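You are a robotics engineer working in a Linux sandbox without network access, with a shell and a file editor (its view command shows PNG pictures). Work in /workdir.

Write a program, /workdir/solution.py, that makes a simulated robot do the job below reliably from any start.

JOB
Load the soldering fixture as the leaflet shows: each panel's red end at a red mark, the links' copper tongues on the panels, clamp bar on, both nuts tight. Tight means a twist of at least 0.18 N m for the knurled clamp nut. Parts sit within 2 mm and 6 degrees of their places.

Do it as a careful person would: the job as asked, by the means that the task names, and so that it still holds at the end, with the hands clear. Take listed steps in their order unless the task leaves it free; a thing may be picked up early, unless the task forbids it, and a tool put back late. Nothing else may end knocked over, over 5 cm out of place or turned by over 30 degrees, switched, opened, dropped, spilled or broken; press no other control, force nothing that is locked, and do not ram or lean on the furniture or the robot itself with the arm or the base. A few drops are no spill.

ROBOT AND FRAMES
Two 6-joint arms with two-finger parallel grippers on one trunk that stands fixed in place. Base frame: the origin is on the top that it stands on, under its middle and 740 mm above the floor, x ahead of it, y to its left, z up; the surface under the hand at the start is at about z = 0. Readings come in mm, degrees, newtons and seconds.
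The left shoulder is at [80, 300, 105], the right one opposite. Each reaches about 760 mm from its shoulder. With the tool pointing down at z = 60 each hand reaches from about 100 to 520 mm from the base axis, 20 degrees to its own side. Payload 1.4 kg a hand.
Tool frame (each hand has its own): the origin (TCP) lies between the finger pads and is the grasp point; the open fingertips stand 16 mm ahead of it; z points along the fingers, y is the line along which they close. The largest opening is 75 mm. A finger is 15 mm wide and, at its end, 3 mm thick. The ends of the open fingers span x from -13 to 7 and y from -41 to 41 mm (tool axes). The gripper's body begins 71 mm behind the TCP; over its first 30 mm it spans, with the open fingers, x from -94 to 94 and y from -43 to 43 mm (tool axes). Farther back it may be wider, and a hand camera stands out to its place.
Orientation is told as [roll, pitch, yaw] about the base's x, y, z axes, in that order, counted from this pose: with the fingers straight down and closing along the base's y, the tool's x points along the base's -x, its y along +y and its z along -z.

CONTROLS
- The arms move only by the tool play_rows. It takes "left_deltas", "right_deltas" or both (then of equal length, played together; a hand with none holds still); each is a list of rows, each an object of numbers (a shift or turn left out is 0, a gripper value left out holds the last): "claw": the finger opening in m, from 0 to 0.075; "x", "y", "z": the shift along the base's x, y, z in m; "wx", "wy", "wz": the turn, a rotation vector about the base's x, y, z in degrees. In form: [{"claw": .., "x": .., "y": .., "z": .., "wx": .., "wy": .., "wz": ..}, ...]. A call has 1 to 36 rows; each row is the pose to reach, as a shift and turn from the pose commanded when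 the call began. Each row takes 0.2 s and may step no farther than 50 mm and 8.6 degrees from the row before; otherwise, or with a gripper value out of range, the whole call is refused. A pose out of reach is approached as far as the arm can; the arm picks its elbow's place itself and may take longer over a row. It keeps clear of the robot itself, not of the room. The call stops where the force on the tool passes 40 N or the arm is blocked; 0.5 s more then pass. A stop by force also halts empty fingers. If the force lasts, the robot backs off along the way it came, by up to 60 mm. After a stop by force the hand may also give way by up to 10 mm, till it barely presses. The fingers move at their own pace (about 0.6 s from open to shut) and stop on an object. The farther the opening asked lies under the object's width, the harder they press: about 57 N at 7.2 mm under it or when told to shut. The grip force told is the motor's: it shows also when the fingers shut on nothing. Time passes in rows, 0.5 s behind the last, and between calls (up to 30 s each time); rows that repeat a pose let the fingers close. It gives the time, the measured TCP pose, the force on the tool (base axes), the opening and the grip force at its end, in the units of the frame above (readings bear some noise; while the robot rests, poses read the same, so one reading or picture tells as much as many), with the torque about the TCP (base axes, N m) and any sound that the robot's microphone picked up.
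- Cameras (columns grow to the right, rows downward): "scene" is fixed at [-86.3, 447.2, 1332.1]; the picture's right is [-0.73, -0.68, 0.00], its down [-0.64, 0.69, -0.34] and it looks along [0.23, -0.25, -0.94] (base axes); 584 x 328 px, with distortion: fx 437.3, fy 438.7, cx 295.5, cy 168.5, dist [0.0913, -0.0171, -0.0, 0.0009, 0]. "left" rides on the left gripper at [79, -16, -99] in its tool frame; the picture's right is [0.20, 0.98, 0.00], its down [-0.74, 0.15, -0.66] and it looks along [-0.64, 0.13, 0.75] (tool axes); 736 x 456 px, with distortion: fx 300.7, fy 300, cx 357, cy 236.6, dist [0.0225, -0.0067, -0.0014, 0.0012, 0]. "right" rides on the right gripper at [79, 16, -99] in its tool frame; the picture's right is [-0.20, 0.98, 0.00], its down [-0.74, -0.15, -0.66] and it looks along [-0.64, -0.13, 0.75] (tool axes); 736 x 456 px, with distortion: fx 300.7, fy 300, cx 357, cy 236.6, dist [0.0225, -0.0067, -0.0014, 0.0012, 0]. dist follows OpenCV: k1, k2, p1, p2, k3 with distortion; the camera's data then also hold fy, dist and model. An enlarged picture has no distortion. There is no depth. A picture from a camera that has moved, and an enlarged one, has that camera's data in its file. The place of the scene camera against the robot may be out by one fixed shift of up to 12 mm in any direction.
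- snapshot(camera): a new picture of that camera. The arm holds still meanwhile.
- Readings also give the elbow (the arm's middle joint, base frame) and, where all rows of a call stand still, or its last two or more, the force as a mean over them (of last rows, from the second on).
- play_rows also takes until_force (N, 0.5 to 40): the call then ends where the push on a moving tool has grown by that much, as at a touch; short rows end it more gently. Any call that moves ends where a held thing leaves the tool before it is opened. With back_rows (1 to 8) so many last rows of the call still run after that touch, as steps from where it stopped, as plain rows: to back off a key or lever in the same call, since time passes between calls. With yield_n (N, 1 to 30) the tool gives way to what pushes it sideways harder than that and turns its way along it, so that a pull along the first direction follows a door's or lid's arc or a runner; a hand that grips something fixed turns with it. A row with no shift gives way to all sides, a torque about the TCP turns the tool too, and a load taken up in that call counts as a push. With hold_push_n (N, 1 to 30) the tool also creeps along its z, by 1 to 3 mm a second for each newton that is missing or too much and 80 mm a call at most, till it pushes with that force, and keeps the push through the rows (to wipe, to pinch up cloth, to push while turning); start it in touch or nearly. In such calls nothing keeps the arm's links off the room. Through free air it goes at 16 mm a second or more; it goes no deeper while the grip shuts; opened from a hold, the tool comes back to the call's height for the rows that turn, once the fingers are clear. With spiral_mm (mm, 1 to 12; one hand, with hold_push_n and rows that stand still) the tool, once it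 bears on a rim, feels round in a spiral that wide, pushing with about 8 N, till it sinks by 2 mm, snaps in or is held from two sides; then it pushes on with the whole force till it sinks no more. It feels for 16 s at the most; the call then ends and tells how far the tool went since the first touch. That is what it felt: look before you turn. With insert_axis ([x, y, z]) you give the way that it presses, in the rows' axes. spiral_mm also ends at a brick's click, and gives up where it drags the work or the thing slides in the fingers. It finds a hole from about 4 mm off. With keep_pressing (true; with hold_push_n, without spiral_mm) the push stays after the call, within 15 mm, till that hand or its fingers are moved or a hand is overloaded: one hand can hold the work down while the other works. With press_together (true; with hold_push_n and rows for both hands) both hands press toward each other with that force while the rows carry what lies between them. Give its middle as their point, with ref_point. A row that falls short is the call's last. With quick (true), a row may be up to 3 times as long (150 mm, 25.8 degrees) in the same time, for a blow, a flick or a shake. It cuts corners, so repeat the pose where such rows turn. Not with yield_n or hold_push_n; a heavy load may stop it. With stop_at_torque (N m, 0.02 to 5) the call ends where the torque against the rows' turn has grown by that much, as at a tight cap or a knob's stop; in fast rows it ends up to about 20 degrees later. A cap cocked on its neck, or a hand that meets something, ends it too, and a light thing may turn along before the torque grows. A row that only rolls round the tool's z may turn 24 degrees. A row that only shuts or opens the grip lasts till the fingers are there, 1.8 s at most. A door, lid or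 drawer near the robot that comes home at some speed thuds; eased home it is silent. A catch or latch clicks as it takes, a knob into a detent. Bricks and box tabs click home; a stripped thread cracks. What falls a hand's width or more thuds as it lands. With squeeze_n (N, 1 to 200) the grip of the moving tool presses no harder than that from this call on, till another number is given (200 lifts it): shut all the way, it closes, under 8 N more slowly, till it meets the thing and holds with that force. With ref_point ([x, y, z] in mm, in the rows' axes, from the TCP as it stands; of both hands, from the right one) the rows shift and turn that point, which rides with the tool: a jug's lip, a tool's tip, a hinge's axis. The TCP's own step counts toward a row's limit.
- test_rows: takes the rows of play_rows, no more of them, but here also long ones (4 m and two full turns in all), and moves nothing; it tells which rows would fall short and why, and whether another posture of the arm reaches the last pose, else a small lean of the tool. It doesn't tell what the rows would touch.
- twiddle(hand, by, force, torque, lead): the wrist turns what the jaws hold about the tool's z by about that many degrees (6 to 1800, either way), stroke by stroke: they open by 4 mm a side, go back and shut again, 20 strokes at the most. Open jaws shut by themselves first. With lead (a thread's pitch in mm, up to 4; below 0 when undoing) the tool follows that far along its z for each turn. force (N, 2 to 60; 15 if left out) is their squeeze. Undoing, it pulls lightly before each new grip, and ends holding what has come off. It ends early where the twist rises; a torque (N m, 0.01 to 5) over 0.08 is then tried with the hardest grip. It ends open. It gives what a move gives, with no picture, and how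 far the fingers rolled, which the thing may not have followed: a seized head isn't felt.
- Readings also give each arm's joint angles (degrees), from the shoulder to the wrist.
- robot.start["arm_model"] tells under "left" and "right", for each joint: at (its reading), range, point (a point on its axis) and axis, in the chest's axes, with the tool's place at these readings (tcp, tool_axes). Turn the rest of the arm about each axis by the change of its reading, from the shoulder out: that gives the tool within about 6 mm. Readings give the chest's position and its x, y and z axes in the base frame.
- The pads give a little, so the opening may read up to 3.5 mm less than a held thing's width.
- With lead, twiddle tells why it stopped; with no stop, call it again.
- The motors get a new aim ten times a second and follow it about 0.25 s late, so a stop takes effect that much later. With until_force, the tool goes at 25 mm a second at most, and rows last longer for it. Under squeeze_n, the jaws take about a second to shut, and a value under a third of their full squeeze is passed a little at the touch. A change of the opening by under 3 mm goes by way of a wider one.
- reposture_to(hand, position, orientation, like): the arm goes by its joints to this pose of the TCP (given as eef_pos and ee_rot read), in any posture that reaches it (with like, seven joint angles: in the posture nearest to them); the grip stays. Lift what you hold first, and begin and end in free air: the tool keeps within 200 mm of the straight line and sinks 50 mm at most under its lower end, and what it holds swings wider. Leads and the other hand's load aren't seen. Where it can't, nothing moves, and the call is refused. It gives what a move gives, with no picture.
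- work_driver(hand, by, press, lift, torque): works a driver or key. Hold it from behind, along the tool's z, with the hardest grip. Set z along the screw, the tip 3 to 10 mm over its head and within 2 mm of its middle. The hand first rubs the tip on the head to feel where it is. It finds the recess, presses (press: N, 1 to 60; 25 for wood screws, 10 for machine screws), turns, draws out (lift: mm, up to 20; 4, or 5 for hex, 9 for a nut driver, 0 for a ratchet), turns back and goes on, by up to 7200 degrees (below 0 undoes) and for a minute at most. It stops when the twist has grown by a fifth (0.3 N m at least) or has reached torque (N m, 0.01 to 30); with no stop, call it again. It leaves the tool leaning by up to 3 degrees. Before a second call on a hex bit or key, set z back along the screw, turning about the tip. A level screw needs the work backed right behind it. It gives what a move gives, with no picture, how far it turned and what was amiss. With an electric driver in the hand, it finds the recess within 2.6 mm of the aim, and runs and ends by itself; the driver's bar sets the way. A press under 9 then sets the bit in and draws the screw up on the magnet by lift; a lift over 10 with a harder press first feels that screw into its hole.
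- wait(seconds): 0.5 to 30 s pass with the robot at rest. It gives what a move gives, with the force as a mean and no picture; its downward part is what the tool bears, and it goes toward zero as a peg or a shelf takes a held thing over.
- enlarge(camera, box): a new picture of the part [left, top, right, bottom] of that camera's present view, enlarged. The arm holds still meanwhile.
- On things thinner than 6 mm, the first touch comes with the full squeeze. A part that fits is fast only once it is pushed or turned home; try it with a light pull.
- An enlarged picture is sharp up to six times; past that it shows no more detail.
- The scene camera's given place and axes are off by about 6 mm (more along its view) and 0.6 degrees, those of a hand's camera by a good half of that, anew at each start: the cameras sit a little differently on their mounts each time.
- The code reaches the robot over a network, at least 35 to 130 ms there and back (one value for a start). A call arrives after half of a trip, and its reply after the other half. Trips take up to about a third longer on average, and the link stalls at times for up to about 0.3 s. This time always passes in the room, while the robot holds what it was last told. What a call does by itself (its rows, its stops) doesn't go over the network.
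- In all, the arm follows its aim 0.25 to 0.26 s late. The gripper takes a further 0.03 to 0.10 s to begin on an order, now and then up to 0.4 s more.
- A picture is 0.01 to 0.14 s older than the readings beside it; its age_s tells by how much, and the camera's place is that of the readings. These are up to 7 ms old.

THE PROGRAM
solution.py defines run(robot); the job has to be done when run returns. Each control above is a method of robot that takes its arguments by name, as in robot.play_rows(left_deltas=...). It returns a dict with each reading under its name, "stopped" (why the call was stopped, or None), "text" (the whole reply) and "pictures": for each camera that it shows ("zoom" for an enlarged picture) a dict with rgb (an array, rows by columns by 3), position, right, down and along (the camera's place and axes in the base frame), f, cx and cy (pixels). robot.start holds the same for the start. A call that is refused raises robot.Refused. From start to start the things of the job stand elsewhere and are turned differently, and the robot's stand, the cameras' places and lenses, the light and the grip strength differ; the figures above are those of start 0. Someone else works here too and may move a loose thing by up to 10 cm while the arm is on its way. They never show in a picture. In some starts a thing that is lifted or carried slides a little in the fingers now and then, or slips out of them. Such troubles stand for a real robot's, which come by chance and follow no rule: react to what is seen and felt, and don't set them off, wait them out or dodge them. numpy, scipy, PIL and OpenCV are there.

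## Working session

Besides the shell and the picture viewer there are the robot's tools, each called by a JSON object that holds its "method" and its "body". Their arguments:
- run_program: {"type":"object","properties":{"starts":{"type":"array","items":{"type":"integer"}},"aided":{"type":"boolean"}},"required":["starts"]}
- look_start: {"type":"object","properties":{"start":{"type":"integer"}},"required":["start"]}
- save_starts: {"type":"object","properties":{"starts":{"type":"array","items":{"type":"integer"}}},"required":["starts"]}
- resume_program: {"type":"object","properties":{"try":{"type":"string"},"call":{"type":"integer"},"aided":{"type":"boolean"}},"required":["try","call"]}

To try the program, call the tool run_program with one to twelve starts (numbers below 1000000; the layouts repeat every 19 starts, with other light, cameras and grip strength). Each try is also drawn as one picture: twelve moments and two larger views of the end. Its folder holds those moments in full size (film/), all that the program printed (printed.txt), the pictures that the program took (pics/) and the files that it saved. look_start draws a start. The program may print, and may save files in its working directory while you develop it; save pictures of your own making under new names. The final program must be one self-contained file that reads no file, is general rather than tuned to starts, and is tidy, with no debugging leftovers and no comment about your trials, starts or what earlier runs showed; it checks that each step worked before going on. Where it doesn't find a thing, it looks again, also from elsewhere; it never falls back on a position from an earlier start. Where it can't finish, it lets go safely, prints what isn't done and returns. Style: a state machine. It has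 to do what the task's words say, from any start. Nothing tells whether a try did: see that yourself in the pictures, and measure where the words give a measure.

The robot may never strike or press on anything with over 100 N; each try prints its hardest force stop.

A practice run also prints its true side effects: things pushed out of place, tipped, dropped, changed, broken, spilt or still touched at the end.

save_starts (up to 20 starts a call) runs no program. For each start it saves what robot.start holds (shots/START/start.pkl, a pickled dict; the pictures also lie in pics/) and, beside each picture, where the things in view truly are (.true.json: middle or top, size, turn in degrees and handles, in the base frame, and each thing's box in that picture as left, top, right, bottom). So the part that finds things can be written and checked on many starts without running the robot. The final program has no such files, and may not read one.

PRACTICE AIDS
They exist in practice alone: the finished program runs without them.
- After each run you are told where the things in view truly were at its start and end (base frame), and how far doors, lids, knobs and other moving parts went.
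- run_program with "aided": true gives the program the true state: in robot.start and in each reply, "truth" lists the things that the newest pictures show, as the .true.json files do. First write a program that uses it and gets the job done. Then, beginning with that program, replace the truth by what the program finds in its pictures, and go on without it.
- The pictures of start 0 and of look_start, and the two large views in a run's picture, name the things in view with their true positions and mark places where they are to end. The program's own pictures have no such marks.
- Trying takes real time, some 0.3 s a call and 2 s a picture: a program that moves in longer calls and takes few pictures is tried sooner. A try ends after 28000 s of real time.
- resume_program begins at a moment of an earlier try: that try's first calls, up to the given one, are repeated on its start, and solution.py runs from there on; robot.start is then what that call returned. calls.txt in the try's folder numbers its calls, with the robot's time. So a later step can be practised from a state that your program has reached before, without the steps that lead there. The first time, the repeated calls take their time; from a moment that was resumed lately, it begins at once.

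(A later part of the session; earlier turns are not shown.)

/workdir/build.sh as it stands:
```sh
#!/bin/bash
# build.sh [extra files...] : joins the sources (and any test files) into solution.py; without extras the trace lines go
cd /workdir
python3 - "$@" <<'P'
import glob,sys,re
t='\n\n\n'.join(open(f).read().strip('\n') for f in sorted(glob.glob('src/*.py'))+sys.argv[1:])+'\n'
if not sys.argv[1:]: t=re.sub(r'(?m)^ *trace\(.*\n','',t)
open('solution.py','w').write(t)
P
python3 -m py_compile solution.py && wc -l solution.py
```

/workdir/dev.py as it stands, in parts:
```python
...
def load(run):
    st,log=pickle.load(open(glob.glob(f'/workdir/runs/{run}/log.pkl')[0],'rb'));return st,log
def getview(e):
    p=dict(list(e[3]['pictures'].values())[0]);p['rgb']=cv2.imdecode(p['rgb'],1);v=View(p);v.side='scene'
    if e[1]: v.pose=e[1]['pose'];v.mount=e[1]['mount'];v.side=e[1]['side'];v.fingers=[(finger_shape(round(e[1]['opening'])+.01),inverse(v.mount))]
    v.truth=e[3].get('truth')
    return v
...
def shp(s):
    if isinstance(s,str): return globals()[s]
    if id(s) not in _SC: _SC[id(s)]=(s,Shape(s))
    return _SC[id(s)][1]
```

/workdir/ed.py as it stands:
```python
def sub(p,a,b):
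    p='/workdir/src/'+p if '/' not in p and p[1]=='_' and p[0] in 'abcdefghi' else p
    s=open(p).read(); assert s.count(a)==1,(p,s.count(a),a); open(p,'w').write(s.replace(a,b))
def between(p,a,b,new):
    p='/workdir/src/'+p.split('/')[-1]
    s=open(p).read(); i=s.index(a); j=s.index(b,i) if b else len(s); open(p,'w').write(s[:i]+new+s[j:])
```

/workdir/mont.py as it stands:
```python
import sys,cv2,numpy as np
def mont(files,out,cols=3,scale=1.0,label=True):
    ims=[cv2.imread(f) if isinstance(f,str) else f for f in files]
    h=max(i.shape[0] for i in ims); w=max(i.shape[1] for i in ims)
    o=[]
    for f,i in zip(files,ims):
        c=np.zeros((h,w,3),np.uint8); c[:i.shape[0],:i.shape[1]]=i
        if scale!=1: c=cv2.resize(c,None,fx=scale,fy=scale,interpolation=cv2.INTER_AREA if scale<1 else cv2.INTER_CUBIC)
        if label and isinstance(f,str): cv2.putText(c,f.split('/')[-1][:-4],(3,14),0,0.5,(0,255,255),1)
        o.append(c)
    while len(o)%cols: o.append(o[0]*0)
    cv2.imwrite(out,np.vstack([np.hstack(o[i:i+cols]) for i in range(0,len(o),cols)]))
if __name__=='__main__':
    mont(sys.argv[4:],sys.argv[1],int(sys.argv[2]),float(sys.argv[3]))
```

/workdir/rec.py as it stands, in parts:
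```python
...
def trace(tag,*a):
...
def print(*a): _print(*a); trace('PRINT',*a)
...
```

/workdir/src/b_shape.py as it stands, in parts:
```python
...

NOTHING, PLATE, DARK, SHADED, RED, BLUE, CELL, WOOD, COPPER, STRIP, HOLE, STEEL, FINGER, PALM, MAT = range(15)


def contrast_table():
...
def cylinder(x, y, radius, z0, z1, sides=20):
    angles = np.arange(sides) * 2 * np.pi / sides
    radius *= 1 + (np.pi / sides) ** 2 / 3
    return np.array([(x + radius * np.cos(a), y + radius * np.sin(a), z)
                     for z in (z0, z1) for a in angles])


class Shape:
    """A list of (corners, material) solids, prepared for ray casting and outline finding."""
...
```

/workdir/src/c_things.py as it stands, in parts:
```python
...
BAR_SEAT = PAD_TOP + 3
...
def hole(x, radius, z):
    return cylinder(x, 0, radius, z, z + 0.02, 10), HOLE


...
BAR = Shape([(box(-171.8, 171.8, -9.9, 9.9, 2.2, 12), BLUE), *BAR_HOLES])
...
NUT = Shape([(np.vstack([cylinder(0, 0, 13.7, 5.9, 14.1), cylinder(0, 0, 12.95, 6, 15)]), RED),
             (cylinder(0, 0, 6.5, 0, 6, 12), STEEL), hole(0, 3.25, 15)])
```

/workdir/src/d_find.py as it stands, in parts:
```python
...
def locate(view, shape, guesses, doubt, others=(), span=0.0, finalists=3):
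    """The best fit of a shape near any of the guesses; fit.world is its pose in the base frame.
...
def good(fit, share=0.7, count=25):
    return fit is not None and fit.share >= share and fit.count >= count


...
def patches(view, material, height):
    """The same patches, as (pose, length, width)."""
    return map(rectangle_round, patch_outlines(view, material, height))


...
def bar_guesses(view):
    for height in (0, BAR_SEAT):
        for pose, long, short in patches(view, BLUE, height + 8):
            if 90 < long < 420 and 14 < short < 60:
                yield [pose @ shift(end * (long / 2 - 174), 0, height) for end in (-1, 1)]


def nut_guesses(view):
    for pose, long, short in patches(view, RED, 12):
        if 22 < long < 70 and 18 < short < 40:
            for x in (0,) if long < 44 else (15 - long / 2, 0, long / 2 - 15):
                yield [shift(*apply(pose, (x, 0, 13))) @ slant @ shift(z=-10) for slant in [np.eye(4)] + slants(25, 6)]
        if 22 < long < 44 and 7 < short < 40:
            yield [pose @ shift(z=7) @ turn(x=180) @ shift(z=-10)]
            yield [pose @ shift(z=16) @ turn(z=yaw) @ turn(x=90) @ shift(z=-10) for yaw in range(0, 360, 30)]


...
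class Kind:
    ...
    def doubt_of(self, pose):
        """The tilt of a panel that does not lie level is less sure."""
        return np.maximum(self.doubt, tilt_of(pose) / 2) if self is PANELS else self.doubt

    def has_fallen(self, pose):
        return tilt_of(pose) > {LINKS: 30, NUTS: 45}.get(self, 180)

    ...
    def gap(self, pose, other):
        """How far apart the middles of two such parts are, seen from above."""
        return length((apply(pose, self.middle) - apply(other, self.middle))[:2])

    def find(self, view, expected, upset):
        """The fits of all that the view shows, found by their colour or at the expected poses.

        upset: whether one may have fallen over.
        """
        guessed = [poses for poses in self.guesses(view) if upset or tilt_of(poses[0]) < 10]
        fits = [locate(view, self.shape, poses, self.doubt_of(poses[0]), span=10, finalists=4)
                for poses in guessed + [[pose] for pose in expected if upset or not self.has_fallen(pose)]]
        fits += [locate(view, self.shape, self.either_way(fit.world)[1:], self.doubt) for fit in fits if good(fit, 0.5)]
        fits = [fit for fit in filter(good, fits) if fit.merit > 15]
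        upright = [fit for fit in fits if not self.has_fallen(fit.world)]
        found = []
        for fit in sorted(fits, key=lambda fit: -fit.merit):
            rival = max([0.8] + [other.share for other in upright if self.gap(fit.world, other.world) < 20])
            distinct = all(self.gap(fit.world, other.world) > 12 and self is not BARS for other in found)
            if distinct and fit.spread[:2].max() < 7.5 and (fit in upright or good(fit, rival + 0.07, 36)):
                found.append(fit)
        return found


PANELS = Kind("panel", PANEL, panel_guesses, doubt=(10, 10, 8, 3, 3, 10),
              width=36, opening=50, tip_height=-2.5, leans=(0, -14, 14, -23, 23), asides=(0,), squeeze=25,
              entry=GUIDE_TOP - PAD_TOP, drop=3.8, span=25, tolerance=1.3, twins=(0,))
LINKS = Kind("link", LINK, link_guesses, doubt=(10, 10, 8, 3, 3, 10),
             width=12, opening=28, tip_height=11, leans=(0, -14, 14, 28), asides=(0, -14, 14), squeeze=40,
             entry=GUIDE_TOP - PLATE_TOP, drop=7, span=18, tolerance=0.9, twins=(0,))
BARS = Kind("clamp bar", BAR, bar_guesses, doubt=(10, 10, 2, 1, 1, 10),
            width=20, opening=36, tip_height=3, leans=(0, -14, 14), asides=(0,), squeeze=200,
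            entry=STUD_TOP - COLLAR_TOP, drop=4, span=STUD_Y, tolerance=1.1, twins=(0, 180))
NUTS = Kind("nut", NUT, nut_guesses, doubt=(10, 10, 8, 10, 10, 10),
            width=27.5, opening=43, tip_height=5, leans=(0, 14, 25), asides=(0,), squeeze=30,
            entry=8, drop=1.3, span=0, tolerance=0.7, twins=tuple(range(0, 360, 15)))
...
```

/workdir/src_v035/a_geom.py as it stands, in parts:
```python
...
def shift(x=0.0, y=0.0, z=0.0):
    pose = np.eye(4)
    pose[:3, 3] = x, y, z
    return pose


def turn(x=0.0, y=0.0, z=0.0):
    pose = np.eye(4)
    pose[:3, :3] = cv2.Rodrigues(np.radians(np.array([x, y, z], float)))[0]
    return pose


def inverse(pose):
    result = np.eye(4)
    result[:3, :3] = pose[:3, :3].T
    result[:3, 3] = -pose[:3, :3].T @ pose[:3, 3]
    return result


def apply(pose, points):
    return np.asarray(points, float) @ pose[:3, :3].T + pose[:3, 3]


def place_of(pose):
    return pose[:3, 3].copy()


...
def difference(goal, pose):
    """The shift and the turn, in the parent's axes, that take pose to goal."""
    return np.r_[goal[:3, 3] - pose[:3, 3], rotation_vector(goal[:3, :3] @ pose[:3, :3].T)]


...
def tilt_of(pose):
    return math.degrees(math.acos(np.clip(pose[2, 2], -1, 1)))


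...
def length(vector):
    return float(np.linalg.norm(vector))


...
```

View /workdir/view/m.png

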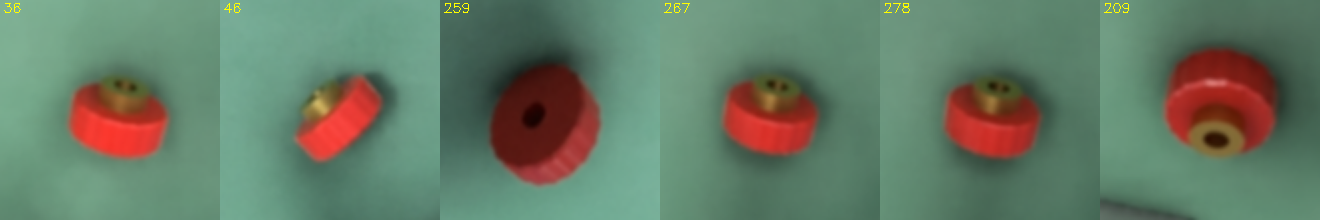

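```bash
cd /workdir && python3 - <<'E'
import glob,re
import numpy as np
for d in sorted(glob.glob('/workdir/runs/059*')+glob.glob('/workdir/runs/060*')):
    L=open(d+'/trace.txt').read().splitlines(); out=[];T=None
    for l in L:
        if 'STATE TIGHTEN' in l: T=[]
        m=re.match(r'(\d+) turned (\d+) .*\] (\S+) (\S+)$',l)
        if m and T is not None: T.append((int(m[2]),float(m[3])))
        if 'STATE VERIFY' in l and T:
            A=np.array(T); free=A[A[:,0]>=10,1]; st=A[A[:,0]==2,1]
            out.append('free %.2f/%.2f steps n%d med %.2f last %s'%(np.median(free),free.max(),len(st),np.median(st),(st[-7:]*100).astype(int)));T=None
    print(d[23:],' | '.join(out))
E
```

```text
65 free 0.07/0.11 steps n30 med 0.07 last [10 14 31 26 32 45 49] | free 0.06/0.14 steps n15 med 0.09 last [13 19 26 25 39 28 45]
66 free 0.07/0.09 steps n17 med 0.10 last [ 9 12 21 28 33 18 50] | free 0.06/0.12 steps n21 med 0.07 last [ 7  8 16 15 31 36 36]
67 free 0.07/0.10 steps n30 med 0.08 last [20 33 31 27 12 32 39] | free 0.09/0.13 steps n19 med 0.09 last [ 6 10  9 14 26 35 38]
68 free 0.07/0.11 steps n21 med 0.09 last [18 26 35 27 17 28 52] | free 0.07/0.12 steps n16 med 0.10 last [13 18 27 39 24 31 54]
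69 free 0.05/0.11 steps n28 med 0.07 last [18 22 32 36 31  6 33] | free 0.07/0.10 steps n25 med 0.06 last [ 6  7 15 24 27 39 38]
70 free 0.08/0.12 steps n24 med 0.08 last [24 28 22 38 14 23 55] | free 0.07/0.09 steps n31 med 0.07 last [11 15 14 21 28 33 39]
71 free 0.06/0.10 steps n33 med 0.06 last [13  4 14 16 28 35 36] | free 0.07/0.09 steps n27 med 0.08 last [14 30 41 32 19 27 42]
72 free 0.05/0.11 steps n20 med 0.10 last [17 20 28 35 31 19 34] | free 0.06/0.10 steps n18 med 0.06 last [ 6  6 12 19 25 35 33]
73 free 0.07/0.11 steps n7 med 0.26 last [20 21 26 40 10 30 34] | free 0.08/0.11 steps n23 med 0.09 last [12 25 30 35 22 28 41]
74 free 0.05/0.10 steps n22 med 0.06 last [11 15 12 25 28 37 40] | free 0.06/0.08 steps n17 med 0.08 last [11  7 15 30 32 33 33]
75 free 0.08/0.10 steps n5 med 0.30 last [28 23 38 30 41] | free 0.08/0.11 steps n27 med 0.08 last [12 17 28 38 25 28 40]
76 free 0.08/0.09 steps n16 med 0.08 last [13 12 17 21 27 33 35] | free 0.05/0.11 steps n18 med 0.08 last [ 9  8 16 21 36 27 34]
100 free 0.07/0.11 steps n17 med 0.09 last [ 7 16 17 28 42 23 43] | free 0.07/0.11 steps n18 med 0.07 last [12  8 16 20 22 35 48]
77 free 0.08/0.11 steps n32 med 0.08 last [28 32 18 36 16 18 51] | free 0.07/0.10 steps n16 med 0.11 last [12 17 19 30 37 15 39]
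78 free 0.08/0.12 steps n9 med 0.13 last [12 12 12 13 32 33 48] | free 0.08/0.09 steps n24 med 0.09 last [23 25 25 44 27 28 43]
79 free 0.08/0.11 steps n15 med 0.11 last [17 17 22 30 37 22 50] | free 0.08/0.12 steps n19 med 0.14 last [28 31 16 10 28 39 35]
80 free 0.07/0.09 steps n14 med 0.11 last [10 13 20 32 34 16 40] | free 0.09/0.12 steps n31 med 0.09 last [ 2 19 23 22 30 42 46]
81 free 0.06/0.12 steps n23 med 0.10 last [15 20 27 28 46 21 35] | free 0.07/0.11 steps n19 med 0.08 last [12 14 14 30 26 45 38]
82 free 0.08/0.12 steps n19 med 0.08 last [11 10 19 20 31 45 39] | free 0.08/0.10 steps n14 med 0.09 last [10 10 10 22 22 35 37]
83 free 0.08/0.13 steps n20 med 0.10 last [ 7 14 17 14 30 38 50] | free 0.08/0.11 steps n25 med 0.09 last [10 16 26 31 41 22 55]
```

```bash
cd /workdir && cat > t_nut2.py <<'E'
from dev import *
import re
from multiprocessing import Pool
NUT2=Shape([NUT.solids[0],(cylinder(0,0,6.5,0,6,12),WOOD),hole(0,3.25,15),hole(0,3,-0.02)])
def work(d):
    st,log=load(d.split('/')[1]); out=[]; T=open(d+'/trace.txt').read()
    for n,e in enumerate(log):
        for tag,pose,args,vp in e[4]:
            if not args or not isinstance(args[0],str) or args[0]!='NUT': continue
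            v=getview(e); v.pose=vp
            others=[(shp(s),p) for s,p in args[3]]
            f0=locate(v,NUT,args[1],args[2],others,*args[4],**args[5])
            f=locate(v,NUT2,args[1],args[2],others,*args[4],**args[5])
            if f and f0: out.append((d[5:],n,tag[:13],f0.share,f.share,difference(inverse(f0.pose)@f.pose,np.eye(4)),f.count-f0.count))
    return out
if __name__=='__main__':
    O=sum(Pool(2).map(work,sorted(glob.glob('runs/059*'))),[])
    for tag in set(o[2] for o in O):
        A=[o for o in O if o[2]==tag]; D=np.array([o[5] for o in A])
        print(tag,len(A),'old',np.percentile([o[3] for o in A],[0,10,50]),'new',np.percentile([o[4] for o in A],[0,10,50]),'dn',np.mean([o[6] for o in A]).round(1),'d',D.mean(0)[:3],abs(D).max(0)[:3])
E
time python3 t_nut2.py
```

```text
held 155 old [0.88 0.93 1.  ] new [0.88 0.93 1.  ] dn 0.0 d [0. 0. 0.] [0. 0. 0.]
  seen nut 147 old [0.89 0.96 1.  ] new [0.8  0.95 1.  ] dn -0.0 d [-0.01  0.04  0.01] [1.78 2.78 1.54]
pregrasp 29 old [0.94 0.96 1.  ] new [0.94 0.96 1.  ] dn 0.0 d [0. 0. 0.] [0. 0. 0.]
  inspect nut 24 old [0.98 1.   1.  ] new [0.98 1.   1.  ] dn 0.0 d [0. 0. 0.] [0. 0. 0.]
nut 187 old [0.65 0.94 0.98] new [0.65 0.94 0.98] dn 0.0 d [0. 0. 0.] [0. 0. 0.]
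verify 24 old [0.94 0.96 0.98] new [0.94 0.96 0.98] dn 0.0 d [0. 0. 0.] [0. 0. 0.]
real	0m36.626s
user	1m11.319s
sys	0m0.948s
```

```bash
cd /workdir && python3 - <<'E'
from ed import *
sub('src/c_things.py','(cylinder(0, 0, 6.5, 0, 6, 12), STEEL), hole(0, 3.25, 15)])','(cylinder(0, 0, 6.5, 0, 6, 12), BRASS), hole(0, 3.25, 15), hole(0, 3, -0.02)])')
sub('src/b_shape.py','FINGER, PALM, MAT = range(15)\n','FINGER, PALM, MAT = range(15)\nBRASS = WOOD     # they look alike\n')
E
cat > t_nut3.py <<'E'
from dev import *
st,log=load(sys.argv[1]);TR={}
for n,e in enumerate(log):
    if e[0]!='snapshot' or not e[1]: continue
    v=getview(e)
    fits=[locate(v,NUT,g,NUTS.doubt,span=10,finalists=4) for g in nut_guesses(v)]
    for t in v.truth:
        if not t['name'].endswith('nut') or t['centre'][1]<-600: continue
        F=[f for f in fits if f and length((apply(f.world,NUTS.middle)-t['centre'])[:2])<20]
        s=''
        for lo,hi in ((0,45),(45,135),(135,181)):
            f=max([f for f in F if lo<=tilt_of(f.world)<hi],key=lambda f:f.merit,default=None)
            s+=' | '+('t%3d sh%.2f n%2d m%3d'%(tilt_of(f.world),f.share,f.count,max(f.merit,-99)) if f else ' '*20)
        dist=length(place_of(v.pose)-t['centre'])
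        if dist<260: print(n,'t%3d d%d'%(t['tilt'],dist),s)
E
time python3 t_nut3.py 061_start59
```

```text
1 t  0 d137  | t  1 sh1.00 n38 m 37 | t 86 sh0.38 n15 m-35 | t164 sh0.58 n38 m-18
8 t180 d226  |                      | t 87 sh0.71 n22 m  3 | t178 sh0.95 n36 m 31
12 t180 d225  | t 27 sh0.86 n37 m 23 | t 84 sh0.74 n34 m  9 | t178 sh0.92 n54 m 43
14 t180 d174  | t  7 sh0.89 n48 m 32 | t 83 sh0.75 n42 m 13 | t179 sh0.96 n64 m 57
36 t 90 d180  | t 39 sh0.76 n34 m  9 | t 91 sh0.98 n56 m 53 | t177 sh0.22 n17 m-99
39 t 90 d179  | t 39 sh0.74 n34 m  7 | t 91 sh0.98 n56 m 53 | t177 sh0.28 n22 m-94
46 t 90 d188  |                      | t 91 sh0.92 n47 m 38 | t177 sh0.21 n16 m-99
50 t 90 d189  |                      | t 91 sh0.92 n48 m 39 | t177 sh0.17 n13 m-99
59 t 90 d235  |                      | t 91 sh0.95 n37 m 32 | t178 sh0.16 n 7 m-71
84 t 90 d258  | t 26 sh0.76 n35 m 12 | t 90 sh1.00 n54 m 53 | t173 sh0.39 n22 m-48
100 t  0 d182  | t 20 sh1.00 n50 m 49 | t 70 sh0.78 n39 m 12 | t165 sh0.62 n48 m-14
104 t  0 d177  | t  0 sh0.92 n48 m 39 | t 85 sh0.41 n21 m-39 | t171 sh0.64 n50 m -8
106 t  0 d256  | t  4 sh1.00 n54 m 53 | t 82 sh0.67 n36 m -1 | t168 sh0.66 n53 m -2
110 t  0 d255  | t  2 sh0.96 n52 m 47 | t 81 sh0.80 n43 m 19 | t165 sh0.68 n44 m  0
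115 t 90 d259  |                      |                      |                     
115 t  0 d231  |                      |                      |                     
122 t  0 d254  |                      |                      |                     
124 t  0 d237  | t  1 sh1.00 n52 m 51 | t 85 sh0.42 n20 m-36 | t165 sh0.67 n44 m -2
137 t  0 d184  | t  1 sh0.96 n52 m 47 | t 78 sh0.81 n44 m 22 | t168 sh0.64 n50 m -8
148 t 90 d196  |                      |                      |                     
148 t  0 d188  | t  2 sh0.96 n52 m 47 | t 73 sh0.80 n43 m 18 | t169 sh0.67 n52 m -2
152 t 90 d193  |                      |                      |                     
152 t  0 d184  | t  1 sh0.98 n53 m 50 | t 75 sh0.74 n40 m  8 | t169 sh0.67 n52 m -2
158 t  0 d183  | t  0 sh0.93 n50 m 41 | t 77 sh0.81 n44 m 22 | t164 sh0.68 n44 m  0
170 t  0 d191  | t  0 sh0.93 n50 m 41 |                      |                     
174 t  0 d189  | t  0 sh0.93 n50 m 41 |                      |                     
187 t  0 d189  | t 18 sh0.88 n46 m 32 | t 75 sh0.81 n44 m 21 | t164 sh0.65 n43 m -6
203 t 90 d229  | t 14 sh0.81 n38 m 18 | t 91 sh0.96 n49 m 43 | t171 sh0.55 n32 m-21
203 t180 d199  | t 26 sh0.90 n45 m 34 | t 79 sh0.74 n37 m  9 | t179 sh0.92 n69 m 56
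207 t 90 d228  | t 14 sh0.79 n38 m 16 | t 91 sh0.96 n49 m 43 | t171 sh0.53 n31 m-24
207 t180 d197  | t 24 sh0.86 n43 m 28 | t 80 sh0.71 n35 m  5 | t179 sh0.92 n69 m 56
209 t 90 d178  | t 31 sh0.81 n44 m 23 |                      |                     
209 t180 d167  | t  1 sh0.81 n38 m 18 | t100 sh0.66 n31 m -6 | t178 sh1.00 n62 m 61
222 t159 d193  | t 20 sh0.85 n46 m 29 | t 76 sh0.87 n47 m 30 | t161 sh1.00 n65 m 61
226 t159 d190  | t 20 sh0.85 n46 m 29 | t 77 sh0.85 n46 m 28 | t161 sh1.00 n66 m 62
228 t 90 d256  |                      |                      |                     
228 t159 d164  | t 20 sh0.67 n33 m  0 | t102 sh0.71 n35 m  3 | t160 sh1.00 n60 m 55
232 t 90 d257  |                      |                      |                     
232 t159 d165  | t 20 sh0.67 n33 m  0 | t102 sh0.71 n35 m  3 | t160 sh1.00 n61 m 56
237 t 90 d225  | t 26 sh0.44 n23 m-35 | t 91 sh1.00 n52 m 51 | t165 sh0.36 n24 m-62
237 t159 d196  | t 24 sh0.89 n48 m 35 | t 84 sh0.42 n20 m-36 | t161 sh0.92 n72 m 56
259 t 90 d121  |                      |                      |                     
259 t 90 d167  | t 31 sh0.88 n49 m 33 |                      |                     
263 t 90 d119  |                      |                      |                     
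263 t 90 d164  | t 31 sh0.86 n48 m 30 |                      |                     
267 t 90 d237  | t 29 sh0.76 n41 m 14 | t 90 sh0.94 n59 m 49 | t174 sh0.47 n31 m-39
267 t 90 d186  | t 34 sh0.74 n34 m  8 | t 91 sh0.97 n58 m 53 | t177 sh0.29 n23 m-91
270 t 90 d235  | t 29 sh0.76 n41 m 14 | t 90 sh0.95 n60 m 52 | t173 sh0.47 n31 m-39
270 t 90 d184  | t 34 sh0.74 n34 m  8 | t 91 sh0.97 n60 m 55 | t176 sh0.31 n25 m-85
276 t 90 d258  | t 26 sh0.78 n35 m 14 | t 90 sh1.00 n53 m 52 | t176 sh0.41 n26 m-48
276 t 90 d243  |                      | t 87 sh0.98 n47 m 44 | t178 sh0.30 n24 m-88
278 t 90 d234  | t 30 sh0.76 n41 m 14 | t 90 sh0.97 n60 m 54 | t173 sh0.45 n30 m-42
278 t 90 d183  | t 34 sh0.74 n34 m  8 | t 91 sh0.98 n60 m 57 | t178 sh0.29 n23 m-91
281 t 90 d234  | t 30 sh0.74 n40 m 11 | t 91 sh0.97 n60 m 54 | t173 sh0.45 n30 m-42
281 t 90 d183  | t 34 sh0.74 n34 m  8 | t 91 sh0.97 n59 m 54 | t177 sh0.30 n24 m-88
287 t 90 d257  | t 27 sh0.75 n33 m 10 | t 91 sh1.00 n54 m 53 | t176 sh0.40 n27 m-53
287 t 90 d243  |                      | t 94 sh0.94 n49 m 42 | t173 sh0.28 n22 m-91
291 t 90 d253  |                      |                      |                     
294 t 90 d246  |                      |                      |                     
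294 t 90 d241  |                      |                      |                     
298 t 90 d234  | t 28 sh0.80 n45 m 22 | t 90 sh0.94 n61 m 51 | t173 sh0.48 n31 m-35
298 t 90 d183  | t 36 sh0.76 n34 m 10 | t 91 sh0.97 n58 m 53 | t177 sh0.28 n22 m-94
301 t 90 d233  | t 28 sh0.76 n42 m 15 | t 90 sh0.95 n62 m 54 | t173 sh0.48 n31 m-35
301 t 90 d183  | t 25 sh0.38 n20 m-44 | t 91 sh0.97 n58 m 53 | t178 sh0.22 n17 m-99
307 t 90 d257  | t 27 sh0.77 n34 m 13 | t 91 sh1.00 n53 m 52 | t166 sh0.45 n25 m-37
307 t 90 d242  |                      | t 87 sh0.96 n46 m 41 | t178 sh0.35 n28 m-76
309 t 90 d236  | t 30 sh0.78 n42 m 17 | t 90 sh0.97 n61 m 55 | t172 sh0.46 n30 m-40
309 t 90 d185  | t 34 sh0.74 n34 m  8 | t 91 sh0.97 n61 m 56 | t177 sh0.30 n24 m-88
312 t 90 d234  | t 30 sh0.76 n41 m 14 | t 91 sh0.97 n60 m 54 | t173 sh0.45 n30 m-42
312 t 90 d183  | t 33 sh0.74 n34 m  8 | t 91 sh0.97 n61 m 56 | t176 sh0.31 n25 m-85
318 t 90 d257  | t 26 sh0.77 n34 m 13 | t 90 sh0.98 n53 m 50 | t173 sh0.41 n23 m-43
318 t 90 d242  |                      | t 87 sh0.98 n47 m 44 | t178 sh0.31 n25 m-85
320 t 90 d234  | t 29 sh0.76 n41 m 14 | t 90 sh0.94 n58 m 48 | t173 sh0.48 n32 m-36
320 t 90 d183  | t 34 sh0.74 n34 m  8 | t 91 sh0.97 n60 m 55 | t177 sh0.28 n22 m-94
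323 t 90 d233  | t 30 sh0.76 n41 m 14 | t 91 sh0.98 n62 m 58 | t173 sh0.45 n30 m-42
323 t 90 d182  | t 34 sh0.74 n34 m  8 | t 91 sh0.97 n59 m 54 | t176 sh0.29 n23 m-91
329 t 90 d258  | t 27 sh0.75 n33 m 10 | t 91 sh1.00 n54 m 53 | t168 sh0.48 n27 m-32
329 t 90 d243  |                      | t 87 sh0.98 n47 m 44 | t179 sh0.33 n26 m-82
331 t 90 d234  | t 30 sh0.76 n41 m 14 | t 90 sh0.97 n60 m 54 | t177 sh0.47 n31 m-39
331 t 90 d184  | t 34 sh0.74 n34 m  8 | t 91 sh0.97 n60 m 55 | t177 sh0.26 n21 m-97
334 t 90 d234  | t 30 sh0.76 n41 m 14 | t 90 sh0.98 n61 m 57 | t176 sh0.51 n33 m-31
334 t 90 d183  | t 34 sh0.74 n34 m  8 | t 91 sh0.97 n59 m 54 | t177 sh0.29 n23 m-91
340 t 90 d256  | t 26 sh0.79 n38 m 15 | t 91 sh0.98 n52 m 49 | t172 sh0.39 n22 m-48
340 t 90 d242  |                      | t 87 sh0.98 n47 m 44 | t177 sh0.30 n24 m-88
342 t 90 d235  | t 30 sh0.74 n40 m 11 | t 90 sh0.95 n59 m 51 | t175 sh0.47 n30 m-38
342 t 90 d184  | t 33 sh0.74 n34 m  8 | t 91 sh0.97 n61 m 56 | t177 sh0.28 n22 m-94
345 t 90 d234  | t 30 sh0.75 n42 m 13 | t 91 sh0.98 n61 m 57 | t173 sh0.45 n30 m-42
345 t 90 d182  | t 33 sh0.74 n34 m  8 | t 91 sh0.98 n62 m 59 | t177 sh0.26 n21 m-97
real	0m34.703s
user	0m34.870s
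sys	0m0.208s
```

```bash
cd /workdir && python3 - <<'E'
from ed import *
sub('src/d_find.py','''        """The tilt of a panel that does not lie level is less sure."""
        return np.maximum(self.doubt, tilt_of(pose) / 2) if self is PANELS else self.doubt
''','''        """The height and tilt of a part that leans on something are less sure."""
        slant = 0 if self.has_fallen(pose) else tilt_of(pose)
        return np.maximum(self.doubt, slant * np.array([0, 0, 0.15, 0.5, 0.5, 0]))
''')
sub('src/d_find.py','''    for height in (0, BAR_SEAT):
        for pose, long, short in patches(view, BLUE, height + 8):
            if 90 < long < 420 and 14 < short < 60:
                yield [pose @ shift(end * (long / 2 - 174), 0, height) for end in (-1, 1)]
''','''    for height, roll in ((0, 0), (BAR_SEAT, 0), (BAR_SEAT + 3, -25), (BAR_SEAT + 3, 25)):
        for pose, long, short in patches(view, BLUE, height + 8):
            if 90 < long < 420 and 14 < short < 60:
                yield [pose @ shift(end * (long / 2 - 174), 0, height) @ turn(x=roll) for end in (-1, 1)]
''')
sub('src/d_find.py','if 22 < long < 44 and 7 < short < 40:','if 22 < long < 56 and 7 < short < 44:')
between('src/d_find.py','        upright = [fit for fit in fits if not self.has_fallen(fit.world)]','        return found','''        upright = [fit for fit in fits if not self.has_fallen(fit.world)]
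        found = []
        for fit in sorted(fits, key=lambda fit: -fit.merit):
            # A link has much the same outline however it lies, so a fallen one has to fit clearly better.
            rivals = [other.share for other in upright if self is LINKS and self.gap(fit.world, other.world) < 20]
            credible = fit in upright or good(fit, max(rivals + [0.8]) + 0.07, 36)
            distinct = all(self.gap(fit.world, other.world) > 12 and self is not BARS for other in found)
            if credible and distinct and fit.spread[:2].max() < 7.5:
                found.append(fit)
''')
E
sed -n '/def find(self/,/^PANELS/p' src/d_find.py; cat > t_bar3.py <<'E'
from dev import *
st,log=load(sys.argv[1]);last=None
for n,e in enumerate(log):
    if e[0]!='snapshot' or not e[1] or n>int(sys.argv[2]): continue
    v=getview(e)
    for t in v.truth:
        if not t['name'].endswith('bar'): continue
        fits=[locate(v,BAR,g,BARS.doubt_of(g[0]),span=10,finalists=4) for g in bar_guesses(v)]
        f=BARS.find(v,[],True)
        print(n,np.round(t['centre']),'t%d'%t['tilt'],'=>',f and (apply(f[0].world,BARS.middle).round(),round(tilt_of(f[0].world))),*['| z%d t%d sh%.2f m%d sp%d'%(f.world[2,3]+7,tilt_of(f.world),f.share,f.merit,f.spread[0]) for f in fits if good(f,.6)])
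E
python3 t_bar3.py 062_start64 170
```

```text
    def find(self, view, expected, upset):
        """The fits of all that the view shows, found by their colour or at the expected poses.

        upset: whether one may have fallen over.
        """
        guessed = [poses for poses in self.guesses(view) if upset or tilt_of(poses[0]) < 10]
        fits = [locate(view, self.shape, poses, self.doubt_of(poses[0]), span=10, finalists=4)
                for poses in guessed + [[pose] for pose in expected if upset or not self.has_fallen(pose)]]
        fits += [locate(view, self.shape, self.either_way(fit.world)[1:], self.doubt) for fit in fits if good(fit, 0.5)]
        fits = [fit for fit in filter(good, fits) if fit.merit > 15]
        upright = [fit for fit in fits if not self.has_fallen(fit.world)]
        found = []
        for fit in sorted(fits, key=lambda fit: -fit.merit):
            # A link has much the same outline however it lies, so a fallen one has to fit clearly better.
            rivals = [other.share for other in upright if self is LINKS and self.gap(fit.world, other.world) < 20]
            credible = fit in upright or good(fit, max(rivals + [0.8]) + 0.07, 36)
            distinct = all(self.gap(fit.world, other.world) > 12 and self is not BARS for other in found)
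            if credible and distinct and fit.spread[:2].max() < 7.5:
                found.append(fit)
        return found


PANELS = Kind("panel", PANEL, panel_guesses, doubt=(10, 10, 8, 3, 3, 10),
1 [368. -95.   6.] t0 => [] | z8 t0 sh1.00 m61 sp9 | z29 t0 sh0.73 m7 sp9 | z33 t24 sh0.71 m5 sp9 | z34 t24 sh0.70 m4 sp9
7 [331. -39.  26.] t8 => [] | z29 t0 sh0.79 m36 sp9 | z33 t43 sh0.94 m102 sp9 | z31 t11 sh0.98 m110 sp9
11 [331. -39.  26.] t8 => (array([235., -88.,  33.]), 19) | z30 t0 sh0.88 m31 sp9 | z33 t26 sh0.82 m31 sp9 | z33 t19 sh0.92 m42 sp5
13 [331. -39.  26.] t8 => (array([231., -92.,  33.]), 33) | z30 t0 sh0.80 m35 sp9 | z33 t20 sh0.98 m92 sp8 | z33 t32 sh0.91 m80 sp6
15 [331. -39.  26.] t8 => (array([332., -38.,  28.]), 12) | z7 t0 sh0.66 m-1 sp1 | z6 t0 sh0.64 m-20 sp0 | z30 t0 sh0.79 m78 sp4 | z28 t8 sh0.95 m183 sp0 | z31 t26 sh0.79 m13 sp2 | z28 t12 sh0.99 m209 sp0
17 [331. -39.  26.] t8 => (array([315., -50.,  37.]), 26) | z7 t0 sh0.65 m-9 sp4 | z28 t0 sh0.75 m44 sp4 | z37 t26 sh0.94 m158 sp6 | z38 t45 sh0.97 m165 sp7
30 [273.  97.  32.] t24 => (array([277.,  92.,  36.]), 26) | z29 t0 sh0.78 m66 sp4 | z36 t25 sh1.00 m188 sp5 | z34 t34 sh0.97 m176 sp7
34 [273.  97.  32.] t24 => (array([277.,  92.,  36.]), 26) | z29 t0 sh0.76 m55 sp4 | z36 t25 sh1.00 m204 sp5 | z35 t34 sh0.98 m184 sp7
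36 [273.  97.  32.] t24 => (array([280.,  89.,  36.]), 25) | z29 t1 sh0.84 m97 sp4 | z36 t25 sh1.00 m196 sp5 | z35 t38 sh0.98 m171 sp8
47 [269.  96.  30.] t20 => (array([277.,  82.,  37.]), 28) | z31 t3 sh0.96 m151 sp4 | z37 t27 sh0.99 m182 sp7 | z36 t41 sh0.98 m163 sp8
51 [269.  96.  30.] t20 => (array([288.,  32.,  32.]), 17) | z30 t0 sh0.62 m-28 sp9 | z32 t10 sh0.72 m0 sp9 | z32 t17 sh0.80 m84 sp7 | z31 t19 sh0.67 m0 sp9 | z33 t38 sh0.82 m92 sp9
65 [310.  69.  19.] t4 => (array([321.,  55.,   6.]), 0) | z5 t0 sh0.95 m126 sp4 | z27 t0 sh0.80 m52 sp4 | z34 t29 sh0.82 m61 sp7 | z35 t39 sh0.83 m56 sp7
69 [310.  69.  19.] t4 => (array([321.,  55.,   5.]), 0) | z4 t0 sh0.91 m158 sp3 | z25 t0 sh0.76 m51 sp4 | z35 t25 sh0.89 m128 sp5 | z36 t40 sh0.90 m125 sp7
72 [310.  69.  19.] t4 => (array([312.,  68.,  24.]), 1) | z15 t1 sh0.89 m131 sp5 | z24 t0 sh1.00 m185 sp3 | z29 t3 sh0.99 m183 sp5 | z32 t49 sh0.95 m152 sp7
85 [267.  37.  30.] t0 => (array([184., -45.,  34.]), 32) | z30 t0 sh0.76 m15 sp9 | z35 t31 sh1.00 m53 sp4 | z33 t35 sh0.92 m47 sp5
89 [267.  37.  30.] t0 => (array([299.,  55.,  14.]), 1) | z13 t0 sh0.98 m190 sp3 | z24 t0 sh0.90 m124 sp3 | z30 t6 sh0.98 m171 sp4 | z29 t31 sh0.92 m139 sp6
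91 [267.  37.  30.] t0 => (array([273.,  37.,  30.]), 2) | z31 t0 sh1.00 m156 sp2 | z31 t10 sh0.99 m155 sp4 | z30 t1 sh1.00 m157 sp4
104 [ 271. -194.   32.] t3 => [] | z33 t26 sh0.94 m76 sp9 | z36 t20 sh0.87 m51 sp9
108 [ 271. -194.   32.] t3 => [] | z30 t0 sh0.64 m-3 sp9 | z32 t33 sh0.71 m5 sp9 | z35 t29 sh0.85 m20 sp9
110 [ 271. -194.   32.] t3 => (array([ 271., -186.,   34.]), 1) | z33 t0 sh1.00 m186 sp2 | z35 t17 sh0.97 m170 sp4 | z31 t25 sh0.73 m10 sp3 | z33 t35 sh0.94 m157 sp5
112 [ 271. -194.   32.] t3 => (array([ 272., -184.,   28.]), 4) | z33 t1 sh1.00 m182 sp3 | z29 t17 sh0.98 m173 sp5 | z27 t4 sh1.00 m183 sp4
125 [316. -97.  35.] t38 => (array([317., -93.,  37.]), 20) | z30 t0 sh0.61 m-24 sp3 | z37 t19 sh0.90 m112 sp5 | z35 t20 sh0.69 m7 sp4
129 [316. -97.  35.] t38 => (array([317., -92.,  37.]), 20) | z29 t0 sh0.67 m0 sp3 | z37 t19 sh0.89 m111 sp5 | z37 t19 sh0.69 m11 sp4
131 [316. -97.  35.] t38 => (array([316., -90.,  36.]), 37) | z6 t0 sh0.69 m13 sp3 | z29 t0 sh0.72 m31 sp4 | z35 t21 sh0.93 m156 sp6 | z37 t37 sh1.00 m194 sp6
134 [316. -97.  35.] t38 => [] | z35 t25 sh0.95 m163 sp7 | z41 t41 sh1.00 m181 sp8
137 [316. -97.  35.] t38 => [] | z35 t28 sh0.93 m154 sp8 | z42 t42 sh1.00 m184 sp8
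139 [316. -97.  35.] t38 => (array([319., -96.,  33.]), 37) | z30 t0 sh0.61 m-10 sp2 | z37 t26 sh0.79 m25 sp1 | z31 t21 sh0.77 m13 sp5 | z34 t37 sh0.99 m71 sp1
141 [316. -97.  35.] t38 => (array([318., -97.,  35.]), 38) | z7 t0 sh0.62 m-25 sp0 | z37 t29 sh0.88 m116 sp0 | z36 t37 sh0.98 m172 sp0
144 [316. -97.  35.] t38 => (array([322., -96.,  30.]), 36) | z7 t0 sh0.80 m56 sp0 | z45 t49 sh0.84 m54 sp1 | z31 t35 sh1.00 m127 sp1
147 [316. -97.  35.] t38 => (array([298., -19.,  36.]), 30) | z36 t33 sh0.98 m140 sp9 | z37 t30 sh0.99 m145 sp0
150 [316. -97.  35.] t38 => (array([298., -15.,  37.]), 21) | z7 t0 sh0.61 m-34 sp5 | z37 t21 sh0.96 m133 sp1 | z36 t31 sh0.95 m129 sp3
152 [316. -97.  35.] t38 => (array([320., -95.,  34.]), 37) | z35 t37 sh0.99 m173 sp5
154 [316. -97.  35.] t38 => (array([309., -60.,  31.]), 27) | z6 t0 sh0.70 m21 sp5 | z36 t29 sh0.78 m80 sp0 | z31 t26 sh0.99 m195 sp6
156 [316. -97.  35.] t38 => (array([314., -75.,  31.]), 31) | z6 t0 sh0.62 m-33 sp4 | z31 t31 sh0.93 m113 sp3
160 [316. -97.  35.] t38 => [] | z32 t26 sh0.63 m-22 sp6
162 [316. -97.  35.] t38 => [] | z35 t47 sh0.99 m165 sp8 | z30 t46 sh0.94 m137 sp9
164 [316. -97.  35.] t38 => (array([317., -69.,  25.]), 28) | z8 t0 sh0.70 m17 sp4 | z29 t0 sh0.77 m64 sp3 | z32 t21 sh0.90 m133 sp4 | z25 t27 sh0.96 m171 sp5
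166 [316. -97.  35.] t38 => [] | z6 t0 sh0.68 m3 sp9 | z37 t27 sh1.00 m120 sp9 | z36 t26 sh1.00 m124 sp9
169 [316. -97.  35.] t38 => [] | z6 t0 sh0.69 m10 sp9 | z37 t27 sh1.00 m119 sp9 | z36 t26 sh1.00 m121 sp9
```

```bash
cd /workdir && ./build.sh cfg_drop.py rec.py; cat > dr.sh <<'E'
#!/bin/bash
for r in "$@"; do for d in runs/$r*; do echo == $d; grep "DROP\| T \|NO\|approach\|PRINT\|closed\|stopped\|stood\|verify" $d/trace.txt | grep -v "test drop" | sed 's/approach \[[^]]*\]/appr/; s/PRINT Setback with the [^:]*:/SETBACK/; s/\.[0-9]\+//g; s/| panel 262 [-0-9]* 2[12] y[-0-9]* t0//g; s/\(closed [0-9]*\) .*/\1/' | awk '{k=$0; sub(/^[0-9]+ /,"",k); gsub(/ /,"",k)} !($2=="T" && k==last){print} $2=="T"{last=k}' | cut -c1-${W:-120}; done; done
E
```

```text
2245 solution.py
```

{"method": "resume_program", "body": {"try": "053_start59", "call": 551, "aided": true}}

```text
start 59: the program ran to its end; ended at 1061 s after 387 calls; force stops 0; side effects: sf nut1 is still touched; picture: runs/063_start59/film.png
truly, at the start (base frame, mm): red-tipped solar panel middle [136.0, 186.0, 17.0], turned -103.0 degrees; red-tipped solar panel middle [115.0, 97.0, 17.0], turned 77.0 degrees; red-tipped solar panel middle [198.0, 172.0, 17.0], turned 77.0 degrees; red-tipped solar panel middle [177.0, 82.0, 17.0], turned -103.0 degrees; red-tipped solar panel middle [250.0, 113.0, 17.0], turned -103.0 degrees; tab link middle [178.0, -498.0, 15.0], turned -141.0 degrees; tab link middle [140.0, -581.0, 15.0], turned -112.0 degrees; tab link middle [269.0, -498.0, 15.0], turned -117.0 degrees; tab link middle [213.0, -587.0, 15.0], turned 82.0 degrees; clamp bar middle [359.0, -120.0, 6.0], turned -88.0 degrees; knurled clamp nut middle [455.0, -442.0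, 8.0], turned -168.0 degrees; knurled clamp nut middle [260.0, -652.0, 12.0], turned -76.0 degrees; leaflet middle [559.0, -170.0, 133.0], turned -82.0 degrees; panel rest middle [188.0, 127.0, 8.0], turned -103.0 degrees; black parts tray middle [213.0, -554.0, 5.0], turned -112.0 degrees
truly, at the end (base frame, mm): red-tipped solar panel middle [262.0, -132.0, 22.0], turned 180.0 degrees; red-tipped solar panel middle [262.0, -306.0, 22.0], turned 0.0 degrees; red-tipped solar panel middle [262.0, -190.0, 22.0], turned 0.0 degrees; red-tipped solar panel middle [262.0, -248.0, 22.0], turned 180.0 degrees; red-tipped solar panel middle [262.0, -74.0, 22.0], turned 0.0 degrees; tab link middle [227.0, -161.0, 23.0], turned 90.0 degrees; tab link middle [228.0, -277.0, 23.0], turned 90.0 degrees; tab link middle [296.0, -103.0, 23.0], turned -90.0 degrees; tab link middle [297.0, -219.0, 23.0], turned -90.0 degrees; clamp bar middle [263.0, -190.0, 29.0], turned -90.0 degrees; knurled clamp nut middle [241.0, -200.0, 37.0], turned 95.0 degrees; knurled clamp nut middle [262.0, -32.0, 49.0], turned -105.0 degrees; black parts tray middle [213.0, -554.0, 5.0], turned -112.0 degrees; panel rest middle [187.0, 127.0, 8.0], turned -103.0 degrees; leaflet middle [559.0, -170.0, 133.0], turned -82.0 degrees
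Setback with the nut beside panel 1: test drop.
Setback with the nut beside panel 1: test drop.
Setback with the nut beside panel 1: test drop.
Setback with the nut beside panel 1: test drop.
Setback with the nut beside panel 1: test drop.
Setback with the nut beside panel 1: test drop.
Setback with the nut beside panel 1: test drop.
Setback with the nut beside panel 1: test drop.
real s 763 cpu 44 calls 938
```

{"method": "resume_program", "body": {"try": "053_start64", "call": 339, "aided": true}}

```text
start 64: the program ran to its end; ended at 733 s after 320 calls; force stops 2, the hardest at 46 N; side effects: none; picture: runs/064_start64/film.png
truly, at the start (base frame, mm): red-tipped solar panel middle [187.0, 237.0, 17.0], turned -78.0 degrees; red-tipped solar panel middle [206.0, 147.0, 17.0], turned 102.0 degrees; red-tipped solar panel middle [250.0, 250.0, 17.0], turned 102.0 degrees; red-tipped solar panel middle [269.0, 160.0, 17.0], turned -78.0 degrees; red-tipped solar panel middle [322.0, 218.0, 17.0], turned -78.0 degrees; tab link middle [228.0, -411.0, 15.0], turned -65.0 degrees; tab link middle [153.0, -540.0, 11.0], turned -34.0 degrees; tab link middle [293.0, -316.0, 15.0], turned 137.0 degrees; tab link middle [290.0, -454.0, 15.0], turned -88.0 degrees; clamp bar middle [368.0, -95.0, 6.0], turned -89.0 degrees; knurled clamp nut middle [451.0, -470.0, 8.0], turned 179.0 degrees; knurled clamp nut middle [334.0, -471.0, 12.0], turned -103.0 degrees; black parts tray middle [291.0, -401.0, 5.0], turned -88.0 degrees; panel rest middle [259.0, 205.0, 8.0], turned -78.0 degrees
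truly, at the end (base frame, mm): red-tipped solar panel middle [262.0, -90.0, 22.0], turned 0.0 degrees; red-tipped solar panel middle [262.0, -207.0, 22.0], turned 0.0 degrees; red-tipped solar panel middle [262.0, -32.0, 22.0], turned 180.0 degrees; red-tipped solar panel middle [262.0, -148.0, 22.0], turned 180.0 degrees; red-tipped solar panel middle [262.0, 26.0, 22.0], turned 0.0 degrees; tab link middle [227.0, -62.0, 23.0], turned 89.0 degrees; tab link middle [227.0, -177.0, 23.0], turned 90.0 degrees; tab link middle [297.0, -3.0, 23.0], turned -91.0 degrees; tab link middle [297.0, -119.0, 23.0], turned -91.0 degrees; clamp bar middle [261.0, 129.0, 29.0], turned -109.0 degrees; knurled clamp nut middle [451.0, -470.0, 8.0], turned 179.0 degrees; knurled clamp nut middle [335.0, -471.0, 12.0], turned -103.0 degrees; panel rest middle [260.0, 205.0, 8.0], turned -78.0 degrees; black parts tray middle [293.0, -401.0, 5.0], turned -89.0 degrees; leaflet middle [573.0, -149.0, 133.0], turned -94.0 degrees
Setback with the clamp bar: test drop.
Setback with the clamp bar: test drop.
Setback with the clamp bar: the fingers did not close on the part.
Setback with the clamp bar: the fingers did not close on the part.
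Setback with the clamp bar: the part is not where it was.
Setback with the clamp bar: test drop.
Setback with the clamp bar: test drop.
Setback with the clamp bar: test drop.
Setback with the clamp bar: test drop.
Setback with the clamp bar: the part does not lie under the hand as it seemed to.
Setback with the clamp bar: test drop.
Setback with the clamp bar: the part does not lie under the hand as it seemed to.
Setback with the clamp bar: test drop.
Setback with the clamp bar: the part is not where it was.
Setback with the clamp bar: the part is not where it was.
Setback with the clamp bar: the part is not where it was.
Setback with the clamp bar: the part is not where it was.
Setback with the clamp bar: the part is not where it was.
Setback with the clamp bar: the left arm was stopped in row 2 (left hand): the force on the tool passed its limit at 40 N (the readings are from after the stop); the commanded pose is now the measured one.
Setback with the clamp bar: the part is not where it was.
Setback with the clamp bar: the part is not where it was.
Setback with the clamp bar: the part is not where it was.
Setback with the clamp bar: the left arm was stopped in row 2 (left hand): the force on the tool passed its limit at 46 N (the readings are from after the stop); the commanded pose is now the measured one.
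real s 510 cpu 26 calls 659
```

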